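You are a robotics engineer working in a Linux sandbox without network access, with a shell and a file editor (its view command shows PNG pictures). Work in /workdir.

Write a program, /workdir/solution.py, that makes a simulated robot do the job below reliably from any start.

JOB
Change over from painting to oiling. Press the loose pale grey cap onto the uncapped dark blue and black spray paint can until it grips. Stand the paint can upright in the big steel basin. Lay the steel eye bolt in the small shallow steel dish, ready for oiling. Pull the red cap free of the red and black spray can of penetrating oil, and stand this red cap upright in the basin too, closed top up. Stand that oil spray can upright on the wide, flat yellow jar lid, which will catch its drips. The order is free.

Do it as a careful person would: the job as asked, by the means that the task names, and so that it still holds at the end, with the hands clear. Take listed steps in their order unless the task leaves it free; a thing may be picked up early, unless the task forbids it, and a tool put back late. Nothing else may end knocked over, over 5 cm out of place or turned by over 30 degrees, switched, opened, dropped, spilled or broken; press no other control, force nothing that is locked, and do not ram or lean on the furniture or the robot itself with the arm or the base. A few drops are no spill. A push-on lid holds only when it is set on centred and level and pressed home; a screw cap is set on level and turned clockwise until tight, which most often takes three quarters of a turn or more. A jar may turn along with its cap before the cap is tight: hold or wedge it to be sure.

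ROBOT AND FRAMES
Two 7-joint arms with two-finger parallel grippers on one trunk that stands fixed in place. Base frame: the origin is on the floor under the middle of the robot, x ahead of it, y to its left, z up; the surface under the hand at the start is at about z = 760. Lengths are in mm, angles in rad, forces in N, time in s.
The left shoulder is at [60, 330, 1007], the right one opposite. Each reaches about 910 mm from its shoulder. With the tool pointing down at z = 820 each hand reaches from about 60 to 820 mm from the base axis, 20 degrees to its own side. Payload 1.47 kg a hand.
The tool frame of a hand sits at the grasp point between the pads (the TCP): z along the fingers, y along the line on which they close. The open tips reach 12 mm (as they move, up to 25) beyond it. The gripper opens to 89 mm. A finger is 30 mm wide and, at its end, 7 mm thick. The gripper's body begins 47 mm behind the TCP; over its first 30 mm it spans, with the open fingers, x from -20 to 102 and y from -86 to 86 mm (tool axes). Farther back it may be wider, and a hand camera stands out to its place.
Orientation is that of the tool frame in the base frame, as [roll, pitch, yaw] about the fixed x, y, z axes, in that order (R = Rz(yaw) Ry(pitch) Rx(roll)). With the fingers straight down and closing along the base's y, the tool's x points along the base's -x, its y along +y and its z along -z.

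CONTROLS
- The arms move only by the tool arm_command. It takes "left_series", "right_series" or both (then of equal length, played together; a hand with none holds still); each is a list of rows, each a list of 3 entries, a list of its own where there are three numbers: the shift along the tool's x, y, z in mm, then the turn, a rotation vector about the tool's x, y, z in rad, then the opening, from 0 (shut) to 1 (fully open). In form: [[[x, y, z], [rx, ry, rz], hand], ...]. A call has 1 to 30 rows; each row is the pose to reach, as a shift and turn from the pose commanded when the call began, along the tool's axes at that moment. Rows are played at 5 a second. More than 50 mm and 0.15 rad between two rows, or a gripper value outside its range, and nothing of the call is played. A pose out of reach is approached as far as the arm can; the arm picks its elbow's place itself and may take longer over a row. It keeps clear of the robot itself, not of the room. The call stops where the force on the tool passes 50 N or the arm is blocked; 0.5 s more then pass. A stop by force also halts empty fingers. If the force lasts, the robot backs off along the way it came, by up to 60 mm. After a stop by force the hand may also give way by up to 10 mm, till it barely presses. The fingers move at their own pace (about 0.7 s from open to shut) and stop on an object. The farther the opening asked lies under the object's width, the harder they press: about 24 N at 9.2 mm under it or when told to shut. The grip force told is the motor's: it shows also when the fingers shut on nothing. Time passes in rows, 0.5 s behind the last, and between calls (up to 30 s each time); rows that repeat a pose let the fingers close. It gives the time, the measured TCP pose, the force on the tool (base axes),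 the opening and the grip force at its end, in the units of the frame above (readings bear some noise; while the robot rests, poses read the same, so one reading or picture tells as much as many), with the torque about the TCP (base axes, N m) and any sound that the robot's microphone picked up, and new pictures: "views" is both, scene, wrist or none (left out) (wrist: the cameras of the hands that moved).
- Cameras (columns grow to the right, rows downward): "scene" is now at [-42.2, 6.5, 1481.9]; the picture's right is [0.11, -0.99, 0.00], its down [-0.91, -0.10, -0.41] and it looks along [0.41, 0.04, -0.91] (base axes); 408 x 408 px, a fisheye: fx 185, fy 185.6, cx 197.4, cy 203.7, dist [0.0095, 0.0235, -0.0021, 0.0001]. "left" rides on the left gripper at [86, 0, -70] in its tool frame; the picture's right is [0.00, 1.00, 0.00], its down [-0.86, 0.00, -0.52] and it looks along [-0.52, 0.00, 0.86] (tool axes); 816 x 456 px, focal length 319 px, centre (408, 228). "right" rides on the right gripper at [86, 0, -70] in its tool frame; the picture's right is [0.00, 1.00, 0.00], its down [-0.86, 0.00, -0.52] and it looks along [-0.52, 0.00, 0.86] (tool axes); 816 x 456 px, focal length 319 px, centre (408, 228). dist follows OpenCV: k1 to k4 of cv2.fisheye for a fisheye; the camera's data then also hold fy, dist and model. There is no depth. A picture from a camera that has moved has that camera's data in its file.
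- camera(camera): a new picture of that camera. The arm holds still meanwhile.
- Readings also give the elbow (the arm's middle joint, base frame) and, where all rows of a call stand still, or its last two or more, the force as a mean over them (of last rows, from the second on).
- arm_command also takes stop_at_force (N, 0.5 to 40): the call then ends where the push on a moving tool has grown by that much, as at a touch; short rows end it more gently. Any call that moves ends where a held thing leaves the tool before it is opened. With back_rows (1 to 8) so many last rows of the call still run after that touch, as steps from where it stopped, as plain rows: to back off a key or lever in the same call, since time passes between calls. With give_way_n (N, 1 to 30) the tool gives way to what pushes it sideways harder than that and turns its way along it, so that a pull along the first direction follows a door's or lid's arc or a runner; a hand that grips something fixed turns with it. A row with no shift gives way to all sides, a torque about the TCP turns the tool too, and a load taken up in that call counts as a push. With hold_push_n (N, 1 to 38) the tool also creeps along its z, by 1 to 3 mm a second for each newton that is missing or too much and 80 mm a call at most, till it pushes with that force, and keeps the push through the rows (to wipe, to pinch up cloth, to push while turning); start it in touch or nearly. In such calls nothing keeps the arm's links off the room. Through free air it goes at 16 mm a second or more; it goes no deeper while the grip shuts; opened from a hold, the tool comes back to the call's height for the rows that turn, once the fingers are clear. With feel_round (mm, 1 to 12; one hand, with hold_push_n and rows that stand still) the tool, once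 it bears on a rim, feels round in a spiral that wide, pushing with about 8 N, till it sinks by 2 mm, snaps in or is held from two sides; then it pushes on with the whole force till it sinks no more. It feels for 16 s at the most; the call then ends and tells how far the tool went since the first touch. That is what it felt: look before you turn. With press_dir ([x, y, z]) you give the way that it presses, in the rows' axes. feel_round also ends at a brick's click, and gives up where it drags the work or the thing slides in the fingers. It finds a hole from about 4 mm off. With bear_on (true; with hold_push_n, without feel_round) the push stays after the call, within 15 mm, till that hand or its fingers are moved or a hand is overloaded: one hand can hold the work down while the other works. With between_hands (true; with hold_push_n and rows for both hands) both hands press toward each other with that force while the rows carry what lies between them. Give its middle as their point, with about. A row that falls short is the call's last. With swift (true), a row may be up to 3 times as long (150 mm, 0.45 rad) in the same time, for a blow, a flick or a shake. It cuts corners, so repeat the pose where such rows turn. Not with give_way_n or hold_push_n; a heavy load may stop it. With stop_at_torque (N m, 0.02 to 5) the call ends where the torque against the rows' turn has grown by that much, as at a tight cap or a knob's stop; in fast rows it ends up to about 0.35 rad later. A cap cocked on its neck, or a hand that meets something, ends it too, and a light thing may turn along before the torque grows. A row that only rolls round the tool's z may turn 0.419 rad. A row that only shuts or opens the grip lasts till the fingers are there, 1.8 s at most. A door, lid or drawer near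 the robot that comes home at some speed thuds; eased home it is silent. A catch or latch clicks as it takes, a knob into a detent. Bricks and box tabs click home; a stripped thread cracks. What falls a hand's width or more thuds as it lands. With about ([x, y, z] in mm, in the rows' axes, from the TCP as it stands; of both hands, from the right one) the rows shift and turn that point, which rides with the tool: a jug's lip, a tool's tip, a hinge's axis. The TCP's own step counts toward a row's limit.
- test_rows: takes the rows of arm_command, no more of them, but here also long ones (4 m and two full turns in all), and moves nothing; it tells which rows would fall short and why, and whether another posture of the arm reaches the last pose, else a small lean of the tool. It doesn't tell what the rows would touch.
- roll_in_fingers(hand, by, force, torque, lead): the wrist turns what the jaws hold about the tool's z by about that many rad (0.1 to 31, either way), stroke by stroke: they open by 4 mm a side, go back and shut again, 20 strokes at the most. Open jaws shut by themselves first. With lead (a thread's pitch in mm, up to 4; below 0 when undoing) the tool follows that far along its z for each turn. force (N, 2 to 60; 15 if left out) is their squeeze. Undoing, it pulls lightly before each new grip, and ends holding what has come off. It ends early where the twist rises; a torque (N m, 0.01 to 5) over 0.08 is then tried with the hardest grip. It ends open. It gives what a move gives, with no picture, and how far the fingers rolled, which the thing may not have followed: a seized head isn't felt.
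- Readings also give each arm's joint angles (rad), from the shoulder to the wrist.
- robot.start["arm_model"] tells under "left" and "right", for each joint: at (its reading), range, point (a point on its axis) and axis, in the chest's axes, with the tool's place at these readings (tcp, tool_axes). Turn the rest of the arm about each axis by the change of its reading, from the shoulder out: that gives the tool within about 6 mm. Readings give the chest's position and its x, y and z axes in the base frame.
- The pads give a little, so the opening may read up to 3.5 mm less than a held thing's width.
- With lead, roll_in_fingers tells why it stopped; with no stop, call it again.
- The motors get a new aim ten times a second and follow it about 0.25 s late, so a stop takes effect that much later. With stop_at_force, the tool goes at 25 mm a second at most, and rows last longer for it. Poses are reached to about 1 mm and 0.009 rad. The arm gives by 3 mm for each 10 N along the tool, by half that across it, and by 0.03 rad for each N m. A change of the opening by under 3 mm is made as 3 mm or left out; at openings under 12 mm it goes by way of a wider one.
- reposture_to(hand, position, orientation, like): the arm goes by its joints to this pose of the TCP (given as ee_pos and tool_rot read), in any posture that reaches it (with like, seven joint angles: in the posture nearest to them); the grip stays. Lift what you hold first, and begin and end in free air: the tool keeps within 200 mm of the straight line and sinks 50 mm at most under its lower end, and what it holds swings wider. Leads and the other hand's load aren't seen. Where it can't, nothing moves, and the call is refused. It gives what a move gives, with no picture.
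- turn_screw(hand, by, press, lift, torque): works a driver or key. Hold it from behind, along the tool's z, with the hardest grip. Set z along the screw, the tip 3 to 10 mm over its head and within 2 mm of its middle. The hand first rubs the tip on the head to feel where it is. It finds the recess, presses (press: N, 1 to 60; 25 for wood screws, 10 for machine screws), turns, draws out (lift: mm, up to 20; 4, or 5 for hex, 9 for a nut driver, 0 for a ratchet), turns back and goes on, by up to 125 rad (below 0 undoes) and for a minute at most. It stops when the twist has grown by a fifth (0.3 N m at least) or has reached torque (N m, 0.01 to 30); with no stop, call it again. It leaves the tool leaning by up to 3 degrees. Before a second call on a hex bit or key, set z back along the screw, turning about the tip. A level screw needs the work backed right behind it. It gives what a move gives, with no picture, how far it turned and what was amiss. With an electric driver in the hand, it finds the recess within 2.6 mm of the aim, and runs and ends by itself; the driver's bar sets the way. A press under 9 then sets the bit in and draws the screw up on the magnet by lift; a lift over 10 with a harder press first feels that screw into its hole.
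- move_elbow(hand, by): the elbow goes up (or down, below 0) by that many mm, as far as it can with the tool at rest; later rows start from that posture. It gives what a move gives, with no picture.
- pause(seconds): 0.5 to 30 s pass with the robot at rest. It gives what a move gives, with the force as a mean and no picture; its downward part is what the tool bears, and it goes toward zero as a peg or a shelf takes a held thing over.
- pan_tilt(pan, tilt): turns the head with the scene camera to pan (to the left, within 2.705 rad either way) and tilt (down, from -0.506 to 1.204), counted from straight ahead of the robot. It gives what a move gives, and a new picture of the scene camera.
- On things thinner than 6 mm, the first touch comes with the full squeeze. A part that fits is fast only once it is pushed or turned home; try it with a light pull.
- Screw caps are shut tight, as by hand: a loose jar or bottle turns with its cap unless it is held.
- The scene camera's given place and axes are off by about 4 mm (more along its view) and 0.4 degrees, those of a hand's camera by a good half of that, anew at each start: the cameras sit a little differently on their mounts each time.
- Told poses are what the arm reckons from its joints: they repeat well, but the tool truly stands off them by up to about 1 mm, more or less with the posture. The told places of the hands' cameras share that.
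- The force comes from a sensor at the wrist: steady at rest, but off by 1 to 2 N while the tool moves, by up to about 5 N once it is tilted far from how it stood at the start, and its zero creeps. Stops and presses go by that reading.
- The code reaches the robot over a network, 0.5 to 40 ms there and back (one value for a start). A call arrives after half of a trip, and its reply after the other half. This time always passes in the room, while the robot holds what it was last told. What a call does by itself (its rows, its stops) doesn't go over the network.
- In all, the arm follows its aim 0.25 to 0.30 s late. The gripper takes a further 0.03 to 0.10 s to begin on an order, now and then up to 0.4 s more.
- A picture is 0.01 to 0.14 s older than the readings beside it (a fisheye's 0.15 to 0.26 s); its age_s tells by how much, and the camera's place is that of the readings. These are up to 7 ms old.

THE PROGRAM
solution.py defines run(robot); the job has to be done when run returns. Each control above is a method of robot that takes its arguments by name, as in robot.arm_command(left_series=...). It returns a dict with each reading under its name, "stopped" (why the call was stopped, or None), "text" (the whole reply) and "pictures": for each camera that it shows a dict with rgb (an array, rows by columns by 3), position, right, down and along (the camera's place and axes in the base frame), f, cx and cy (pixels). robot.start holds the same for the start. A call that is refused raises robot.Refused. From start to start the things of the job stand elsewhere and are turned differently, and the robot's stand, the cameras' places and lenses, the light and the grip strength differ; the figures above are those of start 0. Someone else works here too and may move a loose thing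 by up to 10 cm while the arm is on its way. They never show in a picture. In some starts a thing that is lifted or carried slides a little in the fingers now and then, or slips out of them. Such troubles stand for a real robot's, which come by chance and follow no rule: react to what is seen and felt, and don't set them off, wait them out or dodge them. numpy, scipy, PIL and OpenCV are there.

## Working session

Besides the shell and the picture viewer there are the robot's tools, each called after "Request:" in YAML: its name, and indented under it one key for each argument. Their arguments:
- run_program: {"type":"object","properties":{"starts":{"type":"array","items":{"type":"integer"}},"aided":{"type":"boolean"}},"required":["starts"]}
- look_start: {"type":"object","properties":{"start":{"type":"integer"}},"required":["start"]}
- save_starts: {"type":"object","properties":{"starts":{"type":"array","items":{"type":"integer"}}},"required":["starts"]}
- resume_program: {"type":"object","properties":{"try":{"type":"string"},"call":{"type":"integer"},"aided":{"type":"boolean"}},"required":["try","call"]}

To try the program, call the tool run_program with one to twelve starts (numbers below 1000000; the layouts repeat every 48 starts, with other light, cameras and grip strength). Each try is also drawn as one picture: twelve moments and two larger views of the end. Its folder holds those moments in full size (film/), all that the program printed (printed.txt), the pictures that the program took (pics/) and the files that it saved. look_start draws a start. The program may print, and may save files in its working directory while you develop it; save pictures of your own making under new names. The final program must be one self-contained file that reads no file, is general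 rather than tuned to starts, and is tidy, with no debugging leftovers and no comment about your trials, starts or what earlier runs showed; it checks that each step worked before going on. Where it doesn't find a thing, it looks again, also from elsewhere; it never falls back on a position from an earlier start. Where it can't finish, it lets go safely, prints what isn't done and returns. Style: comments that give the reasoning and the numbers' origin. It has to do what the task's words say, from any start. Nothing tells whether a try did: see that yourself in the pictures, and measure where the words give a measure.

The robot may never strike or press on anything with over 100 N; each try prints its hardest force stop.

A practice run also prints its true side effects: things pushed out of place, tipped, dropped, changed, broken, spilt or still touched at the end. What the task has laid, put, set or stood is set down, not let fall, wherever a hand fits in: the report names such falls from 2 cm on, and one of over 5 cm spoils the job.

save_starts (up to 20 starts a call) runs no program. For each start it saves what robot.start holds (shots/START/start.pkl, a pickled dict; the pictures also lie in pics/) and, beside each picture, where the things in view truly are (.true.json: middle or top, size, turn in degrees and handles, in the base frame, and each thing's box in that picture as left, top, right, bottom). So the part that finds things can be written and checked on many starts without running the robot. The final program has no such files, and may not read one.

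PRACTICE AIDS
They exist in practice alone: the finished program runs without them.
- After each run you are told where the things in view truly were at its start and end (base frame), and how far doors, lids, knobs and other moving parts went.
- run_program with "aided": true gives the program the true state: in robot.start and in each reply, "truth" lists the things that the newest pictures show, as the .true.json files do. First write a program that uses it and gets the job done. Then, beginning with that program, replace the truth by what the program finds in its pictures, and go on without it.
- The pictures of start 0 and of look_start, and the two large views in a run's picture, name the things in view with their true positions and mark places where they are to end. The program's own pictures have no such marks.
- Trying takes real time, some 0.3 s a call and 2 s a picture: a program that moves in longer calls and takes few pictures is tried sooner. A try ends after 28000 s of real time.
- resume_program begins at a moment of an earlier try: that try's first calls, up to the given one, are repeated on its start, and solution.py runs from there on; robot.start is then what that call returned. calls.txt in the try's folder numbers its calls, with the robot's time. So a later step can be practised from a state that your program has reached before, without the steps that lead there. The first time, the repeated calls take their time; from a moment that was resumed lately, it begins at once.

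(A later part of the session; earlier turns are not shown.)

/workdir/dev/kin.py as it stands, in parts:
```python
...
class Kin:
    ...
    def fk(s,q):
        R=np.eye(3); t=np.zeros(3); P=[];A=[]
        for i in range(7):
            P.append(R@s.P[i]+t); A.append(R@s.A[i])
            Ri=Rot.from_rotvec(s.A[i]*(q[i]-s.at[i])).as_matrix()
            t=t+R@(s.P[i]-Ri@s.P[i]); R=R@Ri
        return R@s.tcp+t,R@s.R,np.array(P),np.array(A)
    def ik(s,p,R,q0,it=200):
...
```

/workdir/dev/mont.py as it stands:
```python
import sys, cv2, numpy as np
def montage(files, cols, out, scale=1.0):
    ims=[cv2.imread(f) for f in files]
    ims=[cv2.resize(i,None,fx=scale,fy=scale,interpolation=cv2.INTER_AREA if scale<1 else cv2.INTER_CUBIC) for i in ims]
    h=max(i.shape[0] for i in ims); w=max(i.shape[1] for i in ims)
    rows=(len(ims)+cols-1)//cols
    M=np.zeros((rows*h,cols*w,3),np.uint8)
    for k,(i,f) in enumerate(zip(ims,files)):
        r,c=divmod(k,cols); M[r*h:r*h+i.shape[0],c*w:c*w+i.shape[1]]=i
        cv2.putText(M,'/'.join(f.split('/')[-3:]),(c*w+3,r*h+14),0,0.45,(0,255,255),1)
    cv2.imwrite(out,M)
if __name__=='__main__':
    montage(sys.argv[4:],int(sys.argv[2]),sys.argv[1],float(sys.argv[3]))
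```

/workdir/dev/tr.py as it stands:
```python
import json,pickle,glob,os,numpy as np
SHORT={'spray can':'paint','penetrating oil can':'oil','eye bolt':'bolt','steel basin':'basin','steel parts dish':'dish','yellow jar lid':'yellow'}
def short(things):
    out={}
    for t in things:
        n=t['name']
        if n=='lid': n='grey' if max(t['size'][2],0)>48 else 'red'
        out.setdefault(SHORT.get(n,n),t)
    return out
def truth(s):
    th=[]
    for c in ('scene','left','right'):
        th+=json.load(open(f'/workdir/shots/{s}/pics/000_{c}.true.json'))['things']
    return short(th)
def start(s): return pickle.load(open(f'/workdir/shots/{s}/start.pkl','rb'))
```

```bash
cd /workdir; cat > dev/base.py <<'E'
import numpy as np, cv2, pickle, math
from scipy.spatial.transform import Rotation as Rot
np.set_printoptions(precision=2,suppress=True,linewidth=160)
def tool(head,lean,flip=False):
    h=np.array([np.cos(head),np.sin(head),0]); up=np.array([0,0,1.])
    z=np.sin(lean)*h-np.cos(lean)*up; x=np.cos(lean)*h+np.sin(lean)*up
    if flip:x=-x
    return np.c_[x,np.cross(z,x),z]
SHORT={'spray can':'paint','penetrating oil can':'oil','eye bolt':'bolt','steel basin':'basin','steel parts dish':'dish','yellow jar lid':'yellow'}
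class Bot:
    def __init__(s,robot):
        s.r=robot; s.st=dict(robot.start); s.open={h:(1.0 if s.st[h+'_finger_gap']>86 else 0.0) for h in ('left','right')}; s.T={}; s.n=0; s.upd(robot.start)
    def upd(s,rep):
        s.st.update(rep)
        tr=rep.get('truth')
        if tr:
            if isinstance(tr,dict): tr=tr['things']
            for t in tr:
                n=t['name']
                if n=='lid': n='grey' if abs(min(t['size'])-51)<2 else 'red'
                s.T[SHORT.get(n,n)]=t
        return rep
    def pose(s,h): return np.array(s.st[h+'_ee_pos'],float),Rot.from_euler('xyz',s.st[h+'_tool_rot']).as_matrix()
    def show(s,h,tag=''):
        print(tag,h,'t',s.st['time_s'],'pos',s.st[h+'_ee_pos'],'rot',s.st[h+'_tool_rot'],'F',s.st[h+'_contact_force'],'T',s.st[h+'_ft_torque'],'gap',s.st[h+'_finger_gap'],s.st[h+'_grip_force'],'q',s.st[h+'_joint angles'],'stop',s.st['stopped'], '|', [l for l in s.st['text'].split('\n') if not l.startswith(('left_','right_','chest','head','time_s','truth','pictures'))])
    def move(s,h,p=None,R=None,step=40,astep=0.14,op=None,tag='move',**kw):
        p0,R0=s.pose(h); p=p0 if p is None else np.array(p,float); R=R0 if R is None else R
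        if op is not None: s.open[h]=op
        d=R0.T@(p-p0); w=Rot.from_matrix(R0.T@R).as_rotvec()
        n=max(1,math.ceil(np.linalg.norm(d)/step),math.ceil(np.linalg.norm(w)/astep))
        if n>30:
            s.move(h,p0+(p-p0)/2,R0@Rot.from_rotvec(w/2).as_matrix(),step,astep,tag=tag,**kw); return s.move(h,p,R,step,astep,tag=tag,**kw)
        rows=[[(d*k/n).tolist(),(w*k/n).tolist(),s.open[h]] for k in range(1,n+1)]
        rep=s.upd(s.r.arm_command(**{h+'_series':rows},**kw)); s.show(h,tag); 
        pe,Re=s.pose(h); print('     err',pe-p,Rot.from_matrix(Re@R.T).as_rotvec()*57.3)
        return rep
    def grip(s,h,op,n=3):
        s.open[h]=op
        rep=s.upd(s.r.arm_command(**{h+'_series':[[[0,0,0],[0,0,0],op]]*n})); s.show(h,'grip'); return rep
    def repost(s,h,p,R,like=None):
        kw={} if like is None else {'like':list(like)}
        try:
            rep=s.upd(s.r.reposture_to(hand=h,position=list(map(float,p)),orientation=Rot.from_matrix(R).as_euler('xyz').tolist(),**kw)); s.show(h,'repost'); return rep
        except s.r.Refused as e: print('refused',e)
    def pic(s,c,tag=''):
        rep=s.upd(s.r.camera(camera=c)); P=rep['pictures'][c]
        s.n+=1
        pickle.dump({'pic':P,'T':dict(s.T),'st':{k:v for k,v in s.st.items() if k not in('pictures',)}},open(f'p{s.n:02d}_{c}_{tag}.pkl','wb'))
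        return P
E
cat dev/base.py > solution.py; cat >> solution.py <<'E'
def run(robot):
    b=Bot(robot)
    print(robot.start.keys()); print(robot.start.get('truth'))
    D=np.radians
    # gripper shape
    b.repost('left',[450,150,1000],tool(0,0),like=[0.5,0,0,1.8,0,1.3,0.4])
    b.repost('right',[450,-170,1020],tool(D(90),D(120)),like=[0,0.3,0,1.6,1.5,1.5,0])
    b.pic('right','side')
    b.move('left',R=tool(D(90),0))
    b.pic('right','back')
    b.grip('left',66/89)
    b.pic('right','back66')
    b.grip('left',0,5)
    b.pic('right','back0')
    b.move('left',R=tool(0,0),op=66/89)
    b.pic('right','side66')
    b.pic('left','f66')
    b.grip('left',0,5)
    b.pic('left','f0')
    b.grip('left',1,5)
    b.repost('right',[350,-330,1100],tool(0,0),like=[0,0,0,1.8,0,1.3,0])
    # close views
    for n,z in (('paint',990),('oil',990)):
        c=np.array(b.T[n]['centre']); head=np.arctan2(c[1]-330,c[0]-60)
        b.move('left',[c[0]-60*np.cos(head),c[1]-60*np.sin(head),z],tool(head,D(30)))
        b.pic('left',n)
    b.move('left',[520,130,900],tool(D(-30),D(60)))
    b.pic('left','cans')
    b.move('left',[500,80,960],tool(D(-30),D(0)))
    b.pic('left','bolt')
    b.move('left',[430,500,900],tool(D(0),D(0)))
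    b.pic('left','dish')
    b.move('left',[610,310,900],tool(D(0),D(10)))
    b.pic('left','yellow')
    b.move('right',[480,-280,930],tool(D(0),D(10)))
    b.pic('right','basin')
    b.move('right',[450,-50,870],tool(D(30),D(0)))
    b.pic('right','grey')
    b.move('right',[450,-50,1000],tool(D(30),D(0)))
E
```

```text
(no output)
```

Request:
run_program:
  starts: [0]
  aided: true

```text
start 0: the program ran to its end; ended at 42 s after 33 calls; force stops 0; side effects: none; picture: runs/005_start0/film.png
truly, at the start (base frame, mm): spray can middle [688.0, 6.0, 849.0], turned -165.0 degrees; steel basin middle [520.0, -280.0, 797.0], turned -90.0 degrees; eye bolt middle [527.0, 45.0, 764.0], turned 80.0 degrees; steel parts dish middle [426.0, 524.0, 781.0], turned 21.0 degrees; penetrating oil can middle [690.0, 126.0, 841.0], turned 79.0 degrees; lid middle [690.0, 126.0, 913.0], turned 79.0 degrees; yellow jar lid middle [630.0, 300.0, 768.0], turned -90.0 degrees; lid middle [450.0, -50.0, 786.0], turned -90.0 degrees
truly, at the end (base frame, mm): spray can middle [688.0, 6.0, 849.0], turned -165.0 degrees; steel basin middle [522.0, -184.0, 797.0], turned -91.0 degrees; eye bolt middle [527.0, 45.0, 764.0], turned 80.0 degrees; steel parts dish middle [426.0, 524.0, 781.0], turned 21.0 degrees; penetrating oil can middle [690.0, 126.0, 841.0], turned 79.0 degrees; lid middle [690.0, 126.0, 913.0], turned 79.0 degrees; yellow jar lid middle [630.0, 300.0, 768.0], turned -90.0 degrees; lid middle [450.0, -50.0, 786.0], turned -90.0 degrees; dusty green fan blade middle [849.0, 434.0, 764.0], turned 123.0 degrees; top middle drawer unit drawer middle [600.0, -22.0, 627.0], slid to 0.0 (shut 0.0, open 455.0)
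truly, parts that move: top middle drawer unit drawer slides from 0 (shut) to 455 (open) mm: 0 at the start, 0 to 0 on the way, 0 at the end; green motor shaft turns from 0 (shut) to 360 (open) degrees: -0 at the start, -0 to -0 on the way, -0 at the end; second middle drawer unit drawer slides from 0 (shut) to 455 (open) mm: 0 at the start, 0 to 0 on the way, 0 at the end; parts case latch turns from 0 (shut) to 90 (open) degrees: -0 at the start, -0 to -0 on the way, -0 at the end; top left drawer unit drawer slides from 0 (shut) to 455 (open) mm: 0 at the start, 0 to 0 on the way, 0 at the end; parts case lid turns from 0 (shut) to 115 (open) degrees: -0 at the start, -0 to -0 on the way, -0 at the end; red pliers handle turns from 0 (shut) to 32 (open) degrees: -0 at the start, -0 to -0 on the way, -0 at the end; blue pliers handle turns from 0 (shut) to 32 (open) degrees: 0 at the start, 0 to 0 on the way, 0 at the end
's z of: [3.665, -3.665]"]
     err [-1.08 -0.71 -0.5 ] [ 0.32 -0.19 -0.11]
move left t 25.8 pos [633.5, 143.9, 990.3] rot [3.138, -0.523, -0.314] F [0.0, -0.4, 0.3] T [0.08, 0.0, 0.02] gap 88.7 0.1 q [0.288, 0.115, 0.026, 2.046, 0.002, 0.457, -0.003] stop None | ["left joints allow a turn about the tool's z of: [3.142, -3.142]"]
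     err [ 0.58 -0.58  0.3 ] [-0.16  0.09 -0.15]
move left t 29.1 pos [519.8, 130.0, 899.9] rot [3.14, -1.044, -0.518] F [-0.4, -1.1, 0.8] T [0.15, 0.01, 0.15] gap 88.7 0.1 q [-0.695, 0.428, 1.103, 2.749, 0.089, -0.841, -0.459] stop None | ["left joints allow a turn about the tool's z of: [2.967, -5.236]"]
     err [-0.2  0.  -0.1] [0.05 0.18 0.24]
move left t 31.6 pos [500.5, 81.4, 959.5] rot [-3.14, 0.0, -0.525] F [0.1, 0.6, -0.2] T [-0.08, 0.0, 0.0] gap 88.7 0.0 q [-2.143, -0.143, 2.632, 1.911, 0.075, 1.107, -0.068] stop None | ["left joints allow a turn about the tool's z of: [2.967, -3.142]"]
     err [ 0.5  1.4 -0.5] [ 0.08 -0.05 -0.08]
move left t 34.4 pos [430.3, 499.6, 899.0] rot [3.133, -0.004, -0.003] F [0.3, -0.1, 0.1] T [0.01, 0.03, 0.0] gap 88.7 0.1 q [-2.529, 0.225, 2.122, 2.372, -0.232, 0.902, -0.255] stop None | ["left joints allow a turn about the tool's z of: [3.316, -3.316]"]
     err [ 0.3 -0.4 -1. ] [-0.49 -0.23 -0.17]
move left t 36.7 pos [610.8, 309.6, 898.0] rot [-3.138, -0.173, -0.002] F [0.1, 0.4, 0.7] T [-0.05, 0.0, -0.01] gap 88.7 0.1 q [-2.368, -0.316, 2.36, 2.005, 0.309, 0.756, -0.175] stop None | ["left joints allow a turn about the tool's z of: [2.967, -3.665]"]
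     err [ 0.8 -0.4 -2. ] [ 0.2   0.09 -0.08]
move right t 38.5 pos [479.5, -280.8, 930.3] rot [3.136, -0.167, -0.004] F [0.4, 0.1, 0.2] T [-0.02, 0.05, -0.01] gap 88.7 0.1 q [0.026, -0.225, 0.099, 2.436, -0.007, 0.764, 0.133] stop None | ["right joints allow a turn about the tool's z of: [3.665, -3.316]"]
     err [-0.5 -0.8  0.3] [-0.31  0.43 -0.28]
move right t 40.6 pos [450.1, -48.5, 870.2] rot [3.141, -0.007, 0.525] F [0.0, 0.1, 0.1] T [0.0, 0.0, 0.0] gap 88.7 0.1 q [0.286, 0.164, 0.347, 2.15, -0.077, 0.831, 0.155] stop None | ["right joints allow a turn about the tool's z of: [2.967, -3.316]"]
     err [0.1 1.5 0.2] [ 0.17 -0.36  0.08]
move right t 42.0 pos [449.8, -51.2, 1000.9] rot [-3.138, -0.003, 0.525] F [-0.1, 0.0, 0.3] T [-0.01, -0.02, 0.0] gap 88.7 0.1 q [0.271, 0.009, 0.351, 1.934, 0.0, 1.194, 0.096] stop None | ["right joints allow a turn about the tool's z of: [2.967, -3.142]"]
     err [-0.2 -1.2  0.9] [ 0.26 -0.05  0.08]
```

```bash
cd /workdir; ls runs/005_start0 runs/005_start0/*/ | head -80; head -c 5000 runs/005_start0/printed.txt | cut -c1-600; cat runs/005_start0/calls.txt | head -5
```

```text
runs/005_start0:
calls.txt
film
film.png
p01_right_side.pkl
p02_right_back.pkl
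p03_right_back66.pkl
p04_right_back0.pkl
p05_right_side66.pkl
p06_left_f66.pkl
p07_left_f0.pkl
p08_left_paint.pkl
p09_left_oil.pkl
p10_left_cans.pkl
p11_left_bolt.pkl
p12_left_dish.pkl
p13_left_yellow.pkl
p14_right_basin.pkl
p15_right_grey.pkl
pics
printed.txt
solution.py

runs/005_start0/film/:
00_0s.png
01_7s.png
02_7s.png
03_14s.png
04_22s.png
05_22s.png
06_29s.png
07_29s.png
08_34s.png
09_41s.png
10_41s.png
11_42s.png

runs/005_start0/pics/:
000_left.json
000_left.png
000_right.json
000_right.png
000_scene.json
000_scene.png
003_right.json
003_right.png
006_right.json
006_right.png
008_right.json
008_right.png
010_right.json
010_right.png
013_right.json
013_right.png
014_left.json
014_left.png
016_left.json
016_left.png
021_left.json
021_left.png
023_left.json
023_left.png
026_left.json
026_left.png
028_left.json
028_left.png
031_left.json
031_left.png
033_left.json
033_left.png
035_right.json
035_right.png
038_right.json
038_right.png
dict_keys(['stopped', 'text', 'time_s', 'left_ee_pos', 'left_tool_rot', 'left_contact_force', 'left_ft_torque', 'left_finger_gap', 'left_grip_force', 'left_joint angles', 'left_elbow', 'right_ee_pos', 'right_tool_rot', 'right_contact_force', 'right_ft_torque', 'right_finger_gap', 'right_grip_force', 'right_joint angles', 'right_elbow', 'chest position', 'chest axes', 'head pan, tilt', 'truth', 'pictures', 'arm_model'])
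[{'name': 'spray can', 'centre': [688.0, 6.0, 849.0], 'size': [66.0, 66.0, 179.0], 'yaw': -165.0, 'tilt': 0, 'foot_top_z': [760.0, 939.0]}, {'name': 'steel basin', 'centre': [520.0, -280.0, 797.0], 'size': [232.0, 226.0, 75.0], 'yaw': -90.0, 'tilt': 0, 'foot_top_z': [760.0, 835.0]}, {'name': 'eye bolt', 'centre': [527.0, 45.0, 764.0], 'size': [85.0, 32.0, 8.0], 'yaw': 80.0, 'tilt': 0, 'foot_top_z': [760.0, 768.0]}, {'name': 'steel parts dish', 'centre': [426.0, 524.0, 781.0], 'size': [150.0, 146.0, 42.0], 'yaw': 21.0, 'tilt': 0, 'foot_top_z': [760.0, 802.0]}, {'name': 'penetrating oil can', 'c
repost left t 3.9 pos [450.2, 150.0, 1000.2] rot [-3.138, 0.002, 0.002] F [0.0, 0.0, 0.0] T [0.0, 0.0, 0.0] gap 88.7 0.1 q [0.421, -0.15, 0.012, 2.108, 0.0, 1.187, 0.435] stop None | []
refused it found no way there; nothing moved
move left t 7.0 pos [449.8, 150.0, 1000.2] rot [3.138, 0.003, 1.569] F [0.1, 0.2, -0.2] T [-0.04, 0.0, 0.01] gap 88.7 0.1 q [0.298, -0.159, 0.126, 2.117, 0.023, 1.178, 1.983] stop None | ["left joints allow a turn about the tool's z of: [5.061, -1.047]"]
     err [-0.4  0.   0. ] [-0.17 -0.21 -0.1 ]
grip left t 8.5 pos [449.8, 150.2, 1000.2] rot [3.138, 0.003, 1.569] F [0.1, 0.0, -0.1] T [-0.01, 0.01, 0.0] gap 66.1 0.0 q [0.298, -0.159, 0.126, 2.117, 0.023, 1.178, 1.983] stop None | ["left joints allow a turn about the tool's z of: [5.061, -1.047]"]
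grip left t 10.5 pos [449.9, 150.2, 1000.2] rot [3.138, 0.003, 1.569] F [0.0, 0.1, 0.0] T [-0.02, 0.0, 0.0] gap 0.0 19.3 q [0.298, -0.159, 0.126, 2.117, 0.023, 1.178, 1.983] stop None | ["left joints allow a turn about the tool's z of: [5.061, -1.047]"]
move left t 13.6 pos [450.0, 150.1, 1000.1] rot [3.138, 0.004, 0.002] F [0.0, 0.2, -0.3] T [-0.02, -0.01, 0.0] gap 66.4 0.0 q [0.389, -0.15, 0.038, 2.108, 0.01, 1.185, 0.424] stop None | ["left joints allow a turn about the tool's z of: [3.491, -2.618]"]
     err [ 0.1 -0.1 -0.1] [-0.21  0.23  0.12]
grip left t 16.1 pos [450.1, 150.1, 1000.2] rot [3.138, 0.004, 0.004] F [0.1, 0.1, -0.1] T [-0.02, 0.02, 0.0] gap 0.0 17.8 q [0.389, -0.15, 0.038, 2.108, 0.01, 1.185, 0.426] stop None | ["left joints allow a turn about the tool's z of: [3.491, -2.618]"]
grip left t 18.3 pos [450.1, 150.1, 1000.2] rot [3.138, 0.004, 0.004] F [0.1, 0.2, -0.2] T [-0.02, 0.02, 0.0] gap 88.7 0.1 q [0.389, -0.15, 0.038, 2.108, 0.01, 1.185, 0.426] stop None | ["left joints allow a turn about the tool's z of: [3.491, -2.618]"]
repost right t 21.8 pos [350.2, -329.9, 1099.5] rot [-3.14, -0.003, 0.0] F [0.3, 0.0, 0.2] T [0.0, 0.04, 0.0] gap 88.7 0.1 q [0.003, -0.63, -0.003, 2.218, 0.0, 1.55, 0.0] stop None | []
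move left t 23.8 pos [633.6, 32.8, 989.5] rot [-3.134, -0.524, -0.482] F [-0.1, -0.3, 0.4] T [0.06, -0.02, 0.01] gap 88.7 0.0 q [0.396, 0.253, 0.087, 1.866, -0.054, 0.499, 0.037] stop None | ["left joints allow a turn about the tool's z of: [3.665, -3.665]"]
     err [-1.08 -0.71 -0.5 ] [ 0.32 -0.19 -0.11]
move left t 25.8 pos [633.5, 143.9, 990.3] rot [3.138, -0.523, -0.314] F [0.0, -0.4, 0.3] T [0.08, 0.0, 0.02] gap 88.7 0.1 q [0.288, 0.115, 0.026, 2.046, 0.002, 0.457, -0.003] stop None | ["left joints allow a turn about the tool's z of: [3.142, -3.142]"]
     err [ 0.58 -0.58  0.3 ] [-0.16  0.09 -0.15]
move left t 29.1 pos [519.8, 130.0, 899.9] rot [3.14, -1.044, -0.518] F [-0.4, -1.1, 0.8] T [0.15, 0.01, 0.15] gap 88.7 0.1 q [-0.695, 0.428, 1.103, 2.749, 0.089, -0.841, -0.459] stop None | ["left joints allow a turn about the tool's z of: [2.967, -5.236]"]
     err [-0.2  0.  -0.1] [0.05 0.18 0.24]
move left t 31.6 pos [500.5, 81.4, 959.5] rot [-3.14, 0.0, -0.525] F [0.1, 0.6, -0.2] T [-0.08, 0.0, 0.0] gap 88.7 0.0 q [-2.143, -0.143, 2.632, 1.911, 0.075, 1.107, -0.068] stop None | ["left joints allow a turn about the tool's z of: [2.967, -3.142]"]
     err [ 0.5  1.4 -0.5] [ 0.08 -0.05 -0.08]
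move left t 34.4 pos [430.3, 499.6, 899.0] rot [3.133, -0.004, -0.003] F [0.3, -0.1, 0.1] T [0.01, 0.03, 0.0] gap 88.7 0.1 q [-2.529, 0.225, 2.122, 2.372, -0.232, 0.902, -0.255] stop None | ["left joi
1 3.9 s reposture_to
2 4.0 s camera
3 7.0 s arm_command
4 7.1 s camera
5 8.5 s arm_command
```

```bash
cd /workdir; python3 dev/mont.py dev/m1.png 2 1 runs/005_start0/pics/{014_left,016_left,021_left,023_left,026_left,028_left,031_left,033_left,035_right,038_right}.png
```

```text
(no output)
```

View /workdir/dev/m1.png

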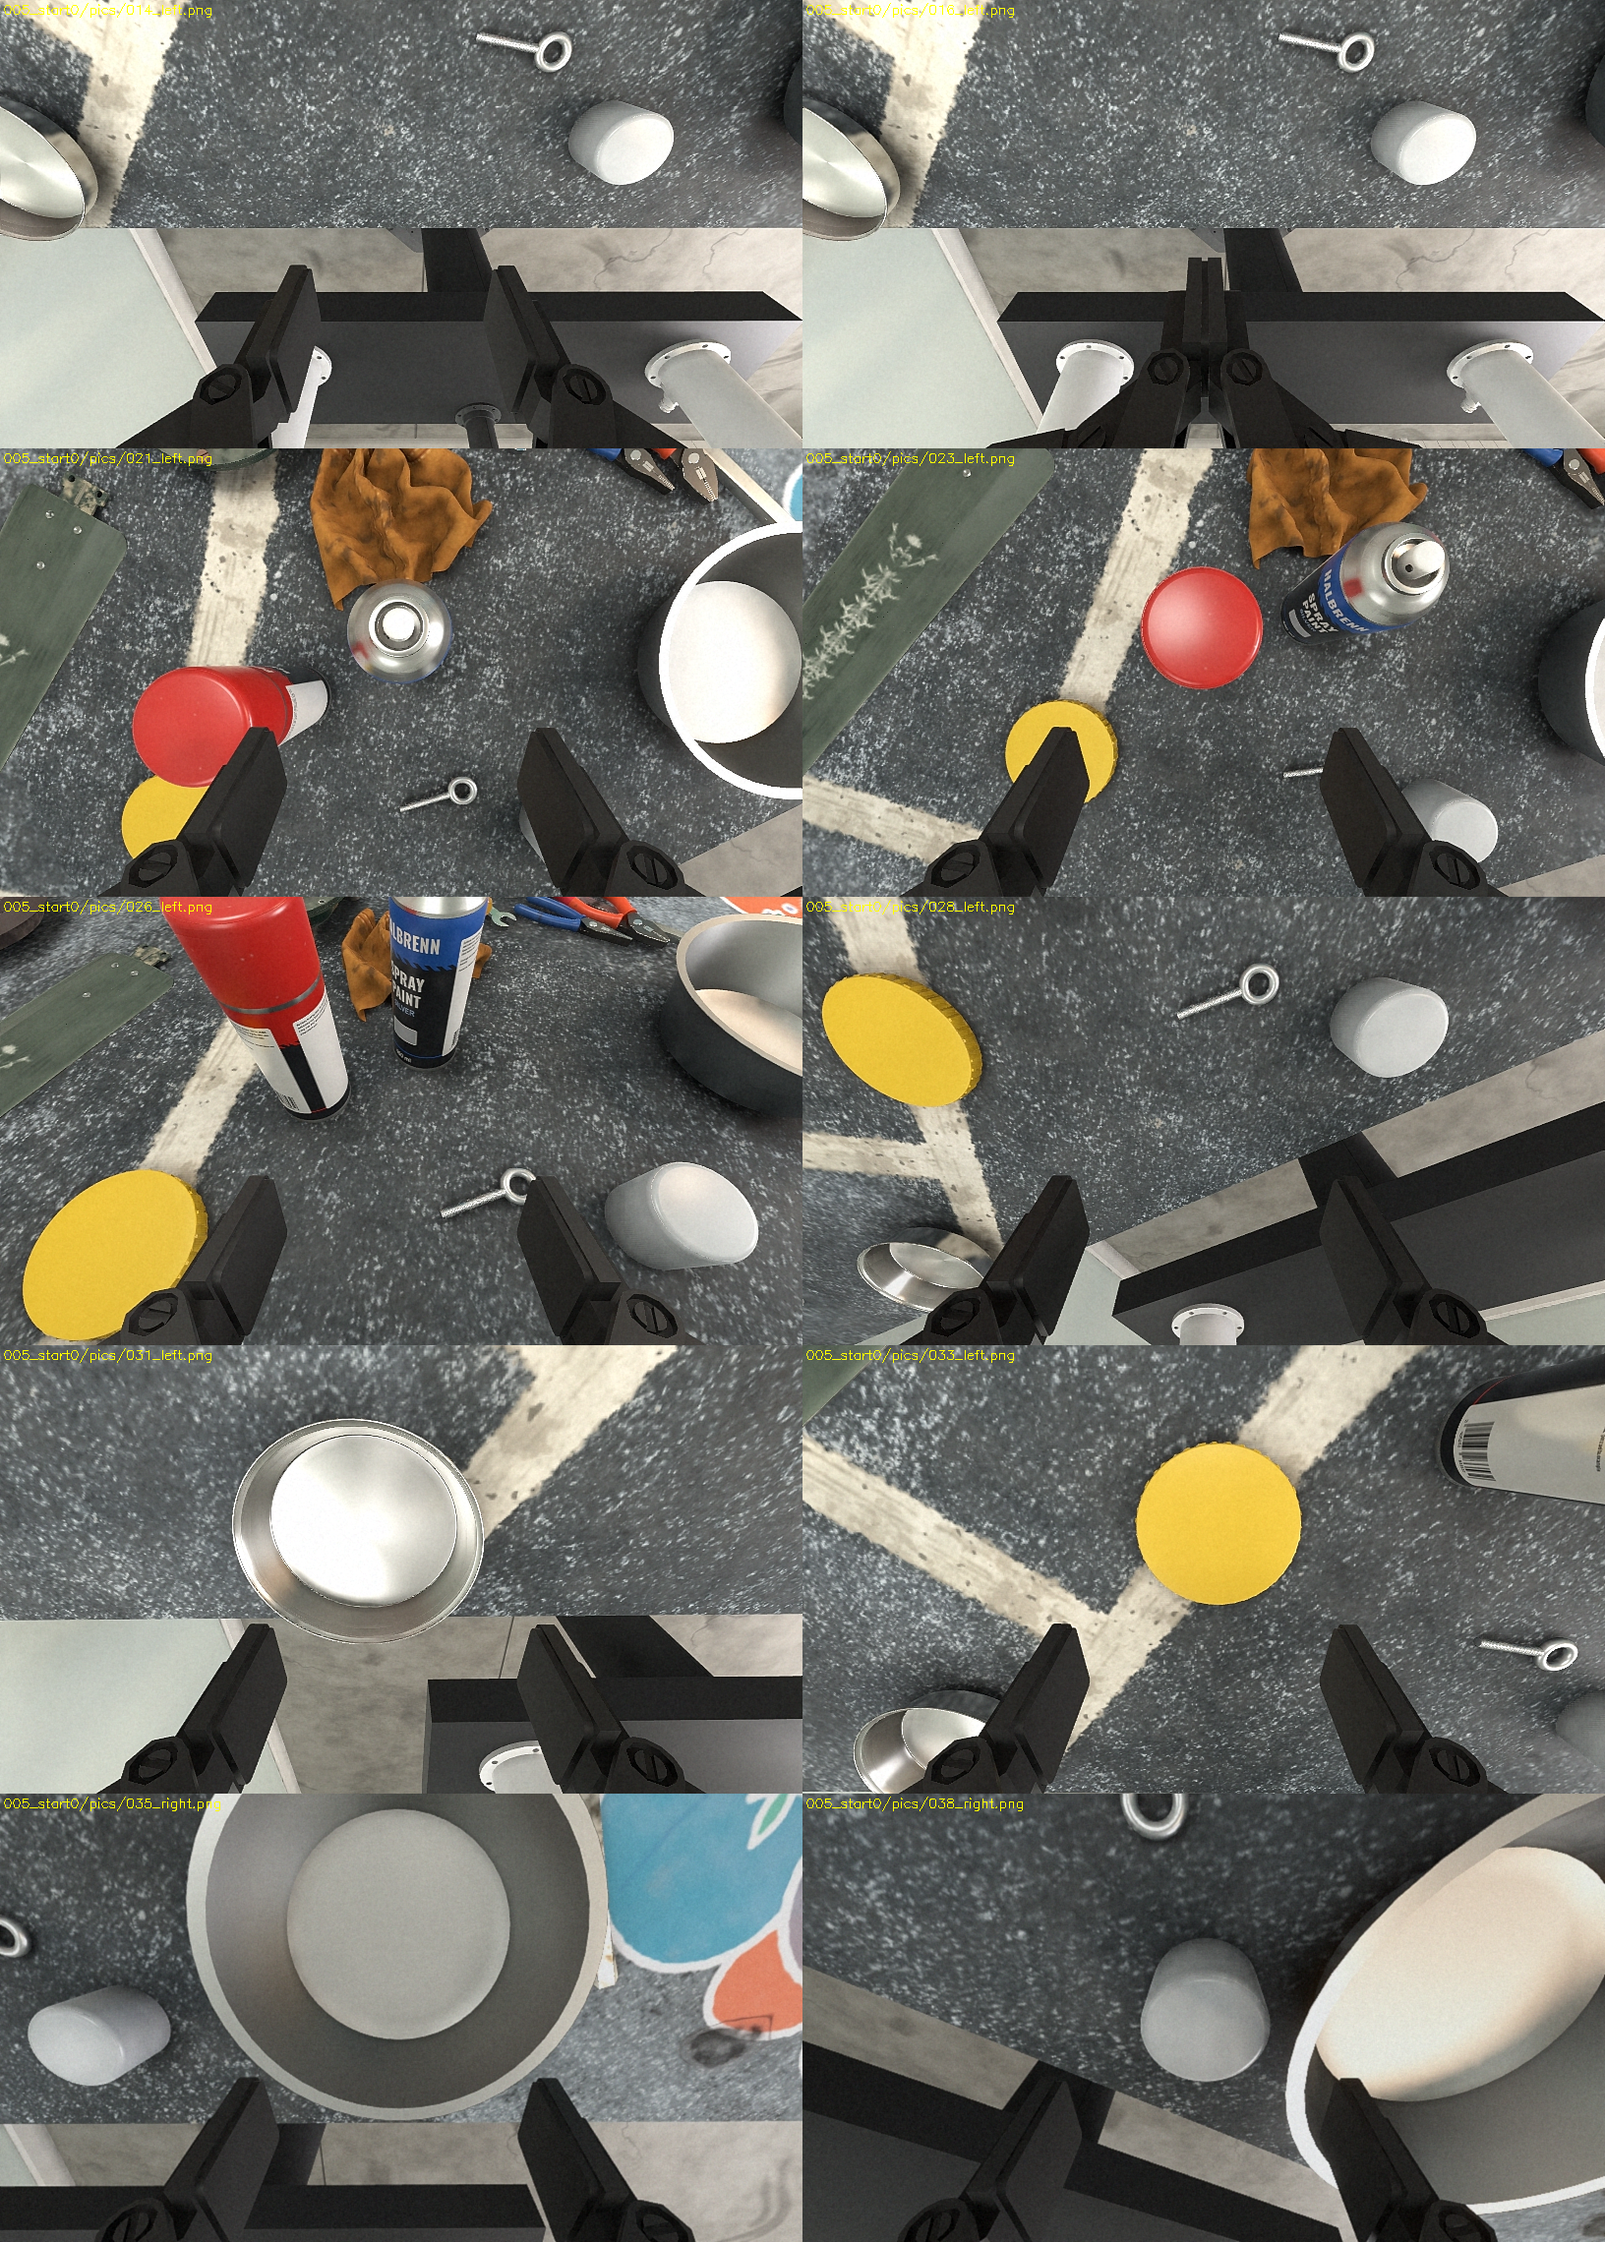

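View /workdir/runs/005_start0/film.png

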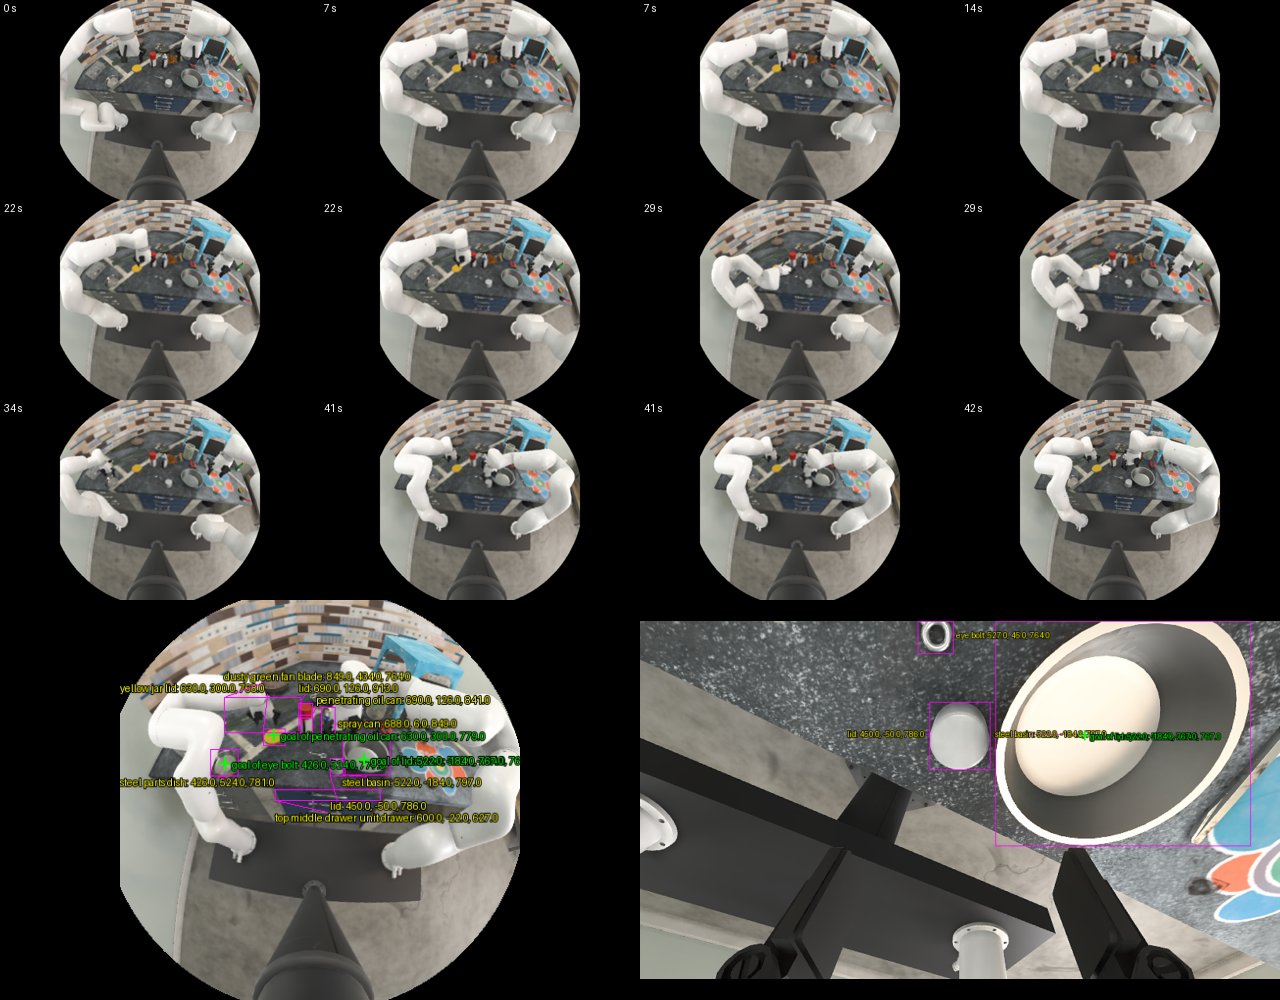

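```bash
cd /workdir/dev; cat > t1.py <<'E'
from kin import *
np.set_printoptions(precision=2,suppress=True,linewidth=170)
k=Kin(start(0)['arm_model']['left'])
rng=np.random.default_rng(0)
D=np.radians
for p in ([550,30,845],[480,200,860],[730,350,860],[730,250,860],[400,-20,845]):
  for head in (-20,-45,-70,-90):
    for lean in (80,):
        sols=[]
        for i in range(40):
            q0=np.array([rng.uniform(-1.5,1.5),rng.uniform(-.5,1.2),rng.uniform(-1.5,1.5),rng.uniform(1,2.6),rng.uniform(-2.5,2.5),rng.uniform(-1,1.8),rng.uniform(-2,2)])
            q,ok=k.ik(np.array(p,float),tool(D(head),D(lean)),q0,80)
            if ok:
                _,_,P,_=k.fk(q); sols.append((P[4][2],P[3][2],q))
        sols.sort(key=lambda s:-s[0])
        if sols: print(p,head,lean,len(sols),'wrist z',round(sols[-1][0]),round(sols[0][0]),'elbow',round(sols[0][1]),sols[0][2], '| low',round(sols[-1][1]), sols[-1][2])
        else: print(p,head,lean,'none')
E
python3 t1.py
```

```text
[550, 30, 845] -20 80 27 wrist z 813 962 elbow 1249 [ 1.22  0.46 -0.54  2.39 -2.76  0.99 -3.05] | low 1157 [ 0.73  0.86 -0.02  2.3   0.36 -1.41  0.02]
[550, 30, 845] -45 80 21 wrist z 813 961 elbow 1257 [ 0.61  0.4  -0.18  2.4   2.75  1.1  -2.95] | low 1157 [ 0.36  0.87  0.01  2.29 -0.42 -1.41 -0.01]
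[550, 30, 845] -70 80 37 wrist z 813 962 elbow 1174 [-0.7   0.87  1.03  2.17  1.79  0.6  -2.98] | low 1108 [-0.38  1.07  0.54  2.01 -1.35 -0.91  0.01]
[550, 30, 845] -90 80 36 wrist z 824 952 elbow 1209 [ 0.25  0.65 -0.12  1.97  1.66  1.4  -2.61] | low 1078 [ 0.14  1.15 -0.08  1.45 -1.53 -1.43  0.55]
[480, 200, 860] -20 80 6 wrist z 857 921 elbow 1041 [-1.62  1.39  1.2   2.81  2.81  0.83  1.81] | low 839 [-2.    2.06  0.85  2.75  2.97  0.63  0.91]
[480, 200, 860] -45 80 33 wrist z 828 977 elbow 1287 [-0.91  0.2   0.8   2.75  2.18  1.13 -3.02] | low 1176 [ 0.05  0.79 -0.2   2.6  -0.89 -1.66 -0.1 ]
[480, 200, 860] -70 80 34 wrist z 828 973 elbow 1270 [-0.17  0.31 -0.07  2.49  1.62  1.39 -2.8 ] | low 1164 [-0.39  0.84  0.06  2.23 -1.58 -1.35  0.08]
[480, 200, 860] -90 80 31 wrist z 831 972 elbow 1224 [ 0.42  0.62 -0.73  2.2   1.47  1.86 -2.76] | low 1124 [-0.06  1.   -0.24  1.83 -1.75 -1.66  0.29]
[730, 350, 860] -20 80 37 wrist z 830 977 elbow 1207 [-0.69  0.68  0.57  1.96  2.42  0.73 -3.05] | low 1130 [-0.22  0.97 -0.07  1.85 -0.67 -1.17  0.25]
[730, 350, 860] -45 80 37 wrist z 845 965 elbow 1186 [-0.62  0.76  0.38  1.78  1.7   0.96 -2.56] | low 1054 [-0.53  1.24  0.19  1.21 -1.55 -1.1   0.69]
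[730, 350, 860] -70 80 23 wrist z 886 953 elbow 1120 [-0.22  1.01 -0.28  1.31  1.6   1.62 -2.31] | low 883 [-1.1   2.05  1.83  1.36 -0.79  1.1  -1.34]
[730, 350, 860] -90 80 none
[730, 250, 860] -20 80 33 wrist z 828 977 elbow 1210 [-0.5   0.67  0.57  1.98  2.7   0.75  3.05] | low 1138 [-0.12  0.94  0.1   1.95 -0.43 -1.13  0.03]
[730, 250, 860] -45 80 34 wrist z 834 972 elbow 1171 [-0.73  0.85  0.76  1.83  1.79  0.66 -2.75] | low 1072 [-0.61  1.2   0.51  1.51 -1.49 -0.83  0.39]
[730, 250, 860] -70 80 22 wrist z 880 956 elbow 1149 [-0.12  0.9  -0.15  1.49  1.63  1.43 -2.36] | low 876 [-1.06  2.06  1.72  1.53 -0.84  0.86 -1.26]
[730, 250, 860] -90 80 21 wrist z 894 945 elbow 1057 [-0.25  1.23 -0.01  0.89  1.3   1.69 -2.16] | low 905 [-0.67  2.02  2.11  0.92 -0.86  1.5  -1.45]
[400, -20, 845] -20 80 27 wrist z 813 962 elbow 1271 [ 1.64  0.32 -0.51  2.6  -2.29  1.11  3.05] | low 1158 [ 0.95  0.86  0.22  2.44  0.76 -1.62 -0.02]
[400, -20, 845] -45 80 22 wrist z 818 956 elbow 1253 [-0.4   0.5   1.06  2.72  3.04  1.18  2.72] | low 1149 [ 1.24  0.91 -0.42  2.59  0.12 -1.66  0.37]
[400, -20, 845] -70 80 22 wrist z 813 962 elbow 1274 [ 0.17  0.29  0.32  2.62  2.36  1.16 -3.03] | low 1163 [ 0.52  0.84 -0.08  2.48 -0.75 -1.57 -0.07]
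[400, -20, 845] -90 80 36 wrist z 813 961 elbow 1191 [-0.73  0.82  1.13  2.42  1.57  0.65 -2.92] | low 1146 [-0.    0.91  0.26  2.21 -1.42 -1.19  0.  ]
```

```bash
cd /workdir; sed -i "s/if not l.startswith(('left_','right_','chest'/if not l.startswith(('left','right','chest'/" dev/base.py; cat dev/base.py > solution.py; cat >> solution.py <<'E'
def run(robot):
    b=Bot(robot)
    D=np.radians
    def C(n): return np.array(b.T[n]['centre'])
    def tr(*ns): print('   TRUE',[(n,b.T[n]['centre'],b.T[n].get('tilt'),b.T[n].get('foot_top_z')) for n in ns])
    b.repost('left',[350,330,1100],tool(0,0),like=[0,0,0,1.8,0,1.3,0])
    b.repost('right',[400,-250,1100],tool(0,0),like=[0,0,0,1.8,0,1.3,0])
    R=tool(D(25),0)
    g=C('grey'); b.move('right',[g[0],g[1],880],R); b.pic('right','grey'); g=C('grey')
    b.move('right',[g[0],g[1],790],R); b.move('right',[g[0],g[1],790],R)
    b.grip('right',0.0,1); b.pic('right','held')
    b.move('right',[g[0],g[1],985],R); b.pic('right','held'); tr('grey','paint')
    p=C('paint'); b.move('right',[p[0],p[1],975],R); b.pic('right','over'); p=C('paint'); tr('grey','paint')
    b.move('right',[p[0],p[1],975],R);  tr('grey','paint')
    b.repost('left',[560,180,1000],tool(D(-60),D(65)),like=[0,0.3,0,2.3,0,0,0]); b.pic('left','watch')
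    for z in (960,950,945,942,939,936,934,932,930,928,926,924,922,920,918,916):
        r=b.move('right',[p[0],p[1],z],R,tag=f'z{z}')
        if abs(b.st['right_contact_force'][2])>28 or r['stopped']: break
    b.pic('left','watch'); b.pic('right','pressed');tr('grey','paint')
    q,_=b.pose('right')
    b.move('right',q+[0,0,30],R); b.pic('left','watch'); b.pic('right','lifted');tr('grey','paint')
    b.move('right',q+[0,0,-5],R,stop_at_force=5)
    b.grip('right',1,4)
    b.move('right',q+[-50,-20,80],R);b.pic('left','watch');tr('grey','paint')
    b.move('left',[400,300,1050],tool(D(-30),D(30)))
    # oil can
    o=C('oil'); R=tool(D(30),D(15))
    b.move('right',[o[0],o[1],1010],R); b.pic('right','oil'); o=C('oil')
    b.move('right',[o[0],o[1],915],R);b.move('right',[o[0],o[1],915],R); b.grip('right',0,1)
    b.move('right',[o[0],o[1],935],R); b.move('right',[520,30,935],R)
    b.move('right',[520,30,905],R,stop_at_force=4); b.pic('right','oil'); tr('oil','red')
    o=C('oil'); RL=tool(D(-80),D(80)); z=RL[:,2]
    t=np.array([o[0],o[1],840])-4*z
    b.repost('left',t-110*z+[0,0,100],RL,like=[0.25,0.65,-0.12,1.97,1.66,1.4,-2.61])
    b.move('left',t-110*z,RL); b.pic('left','side')
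    b.move('left',t,RL,stop_at_force=5); b.pic('left','side');b.pic('right','side')
    b.grip('left',0,1)
    q,_=b.pose('right')
    for dz in range(2,24,2):
        b.move('right',q+[0,0,dz],R); print('     LEFT',b.st['left_contact_force'],b.st['left_ee_pos'])
    b.move('right',q+[0,0,70],R); b.pic('left','off');b.pic('right','off'); tr('oil','red')
    b.pic('scene')
E
```

```text
(no output)
```

Request:
run_program:
  starts: [1]
  aided: true

```text
start 1: the program ran to its end; ended at 67 s after 57 calls; force stops 1, the hardest at 50 N; side effects: lubricant can is still touched; lubricant can/cap is still touched; picture: runs/006_start1/film.png
truly, at the start (base frame, mm): spray can middle [674.0, -56.0, 849.0], turned -114.0 degrees; steel basin middle [520.0, -280.0, 797.0], turned -90.0 degrees; eye bolt middle [533.0, 160.0, 764.0], turned 169.0 degrees; steel parts dish middle [468.0, 502.0, 781.0], turned -143.0 degrees; penetrating oil can middle [630.0, 65.0, 841.0], turned -121.0 degrees; lid middle [630.0, 65.0, 913.0], turned -121.0 degrees; yellow jar lid middle [630.0, 300.0, 768.0], turned -90.0 degrees; lid middle [450.0, -50.0, 786.0], turned -90.0 degrees; pry bar middle [658.0, -388.0, 767.0], turned -162.0 degrees
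truly, at the end (base frame, mm): spray can middle [674.0, -56.0, 849.0], turned -114.0 degrees; steel basin middle [520.0, -280.0, 797.0], turned -90.0 degrees; eye bolt middle [533.0, 160.0, 764.0], turned 169.0 degrees; penetrating oil can middle [520.0, 31.0, 841.0], turned -120.0 degrees; lid middle [520.0, 31.0, 983.0], turned -120.0 degrees; yellow jar lid middle [630.0, 300.0, 768.0], turned -90.0 degrees; lid middle [534.0, -49.0, 786.0], turned -98.0 degrees; top middle drawer unit drawer middle [600.0, -22.0, 627.0], slid to 0.0 (shut 0.0, open 455.0); brown rag middle [817.0, -51.0, 774.0], its own corners [[750.0, 43.0, 761.0], [746.0, -108.0, 761.0], [864.0, -102.0, 761.0], [897.0, -35.0, 761.0]], 45% lying open; second middle drawer unit drawer middle [600.0, -22.0, 502.0], slid to 0.0 (shut 0.0, open 455.0); small screwdriver middle [892.0, -102.0, 765.0], turned 64.0 degrees; blue pliers middle [771.0, -278.0, 766.0], turned -159.0 degrees; blue pliers handle middle [786.0, -290.0, 766.0], turned to 0.0 degrees (shut 0.0, open 32.0); yellow screwdriver middle [961.0, -179.0, 770.0], turned 4.0 degrees; red pliers middle [760.0, -330.0, 770.0], turned -179.0 degrees
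truly, parts that move: top middle drawer unit drawer slides from 0 (shut) to 455 (open) mm: 0 at the start, 0 to 0 on the way, 0 at the end; second middle drawer unit drawer slides from 0 (shut) to 455 (open) mm: 0 at the start, 0 to 0 on the way, 0 at the end; blue pliers handle turns from 0 (shut) to 32 (open) degrees: 0 at the start, 0 to 0 on the way, 0 at the end; third middle drawer unit drawer slides from 0 (shut) to 455 (open) mm: 0 at the start, 0 to 0 on the way, 0 at the end; red pliers handle turns from 0 (shut) to 32 (open) degrees: -0 at the start, -0 to -0 on the way, -0 at the end; green motor shaft turns from 0 (shut) to 360 (open) degrees: -0 at the start, -0 to -0 on the way, -0 at the end
.138, 1.927, -0.117, 0.707, 0.23] stop None | ['stops so far: 1, the hardest at 50 N']
     err [ 0.4 -0.2 -0.7] [-0.19  0.14  0.06]
     LEFT [-0.4, -0.1, 0.2] [519.1, 35.0, 841.0]
move right t 62.3 pos [519.9, 30.6, 926.6] rot [-3.14, -0.271, 0.523] F [0.1, -0.3, 0.1] T [0.03, 0.04, 0.0] gap 65.3 27.4 q [0.546, 0.246, 0.138, 1.941, -0.113, 0.693, 0.229] stop None | ['stops so far: 1, the hardest at 50 N']
     err [-0.7 -0.5  0.5] [ 0.34 -0.41 -0.01]
     LEFT [-0.6, -0.3, 0.2] [519.0, 35.0, 841.0]
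move right t 63.1 pos [521.1, 32.0, 927.6] rot [3.139, -0.258, 0.525] F [0.3, 0.2, 0.0] T [-0.02, 0.04, -0.01] gap 65.3 27.1 q [0.548, 0.257, 0.138, 1.918, -0.115, 0.717, 0.23] stop None | ['stops so far: 1, the hardest at 50 N']
     err [ 0.5  0.9 -0.5] [-0.23  0.12  0.04]
     LEFT [-0.4, -0.4, 0.2] [519.0, 35.0, 841.0]
move right t 63.9 pos [519.8, 30.7, 930.3] rot [3.139, -0.258, 0.525] F [0.3, -0.1, -0.1] T [0.02, 0.05, -0.01] gap 65.3 27.4 q [0.546, 0.248, 0.14, 1.923, -0.113, 0.723, 0.229] stop None | ['stops so far: 1, the hardest at 50 N']
     err [-0.8 -0.4  0.2] [-0.23  0.12  0.04]
     LEFT [-0.6, -0.5, 0.2] [518.9, 35.0, 841.0]
move right t 64.6 pos [520.6, 31.9, 932.0] rot [-3.136, -0.262, 0.523] F [0.4, 0.0, 0.1] T [0.0, 0.07, 0.0] gap 65.3 27.6 q [0.543, 0.246, 0.141, 1.92, -0.103, 0.721, 0.22] stop None | ['stops so far: 1, the hardest at 50 N']
     err [ 0.   0.8 -0.1] [0.27 0.14 0.05]
     LEFT [-0.7, -0.6, 0.2] [519.0, 35.0, 841.0]
move right t 65.4 pos [520.6, 30.4, 934.3] rot [-3.136, -0.262, 0.523] F [0.2, -0.1, 0.0] T [0.01, 0.05, 0.0] gap 65.3 27.7 q [0.541, 0.241, 0.141, 1.92, -0.101, 0.724, 0.218] stop None | ['stops so far: 1, the hardest at 50 N']
     err [ 0.  -0.7  0.2] [0.27 0.14 0.05]
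     LEFT [-0.6, -0.6, 0.2] [519.0, 35.0, 841.0]
move right t 66.1 pos [520.9, 31.2, 936.5] rot [3.135, -0.265, 0.526] F [0.3, 0.0, 0.3] T [0.0, 0.07, -0.01] gap 65.3 26.9 q [0.548, 0.241, 0.138, 1.916, -0.119, 0.73, 0.232] stop None | ['stops so far: 1, the hardest at 50 N']
     err [0.3 0.1 0.4] [-0.22 -0.34  0.04]
     LEFT [-1.0, -0.3, 0.1] [519.0, 35.0, 841.0]
move right t 67.1 pos [520.4, 31.0, 983.6] rot [3.14, -0.256, 0.526] F [0.0, -0.2, -0.4] T [0.05, 0.0, 0.0] gap 65.3 27.4 q [0.541, 0.195, 0.148, 1.833, -0.093, 0.864, 0.209] stop None | ['stops so far: 1, the hardest at 50 N']
     err [-0.2 -0.1 -0.5] [-0.24  0.24  0.11]
   TRUE [('oil', [520.0, 31.0, 841.0], 1, [760.0, 922.0]), ('red', [520.0, 31.0, 983.0], 1, [959.0, 1006.0])]
```

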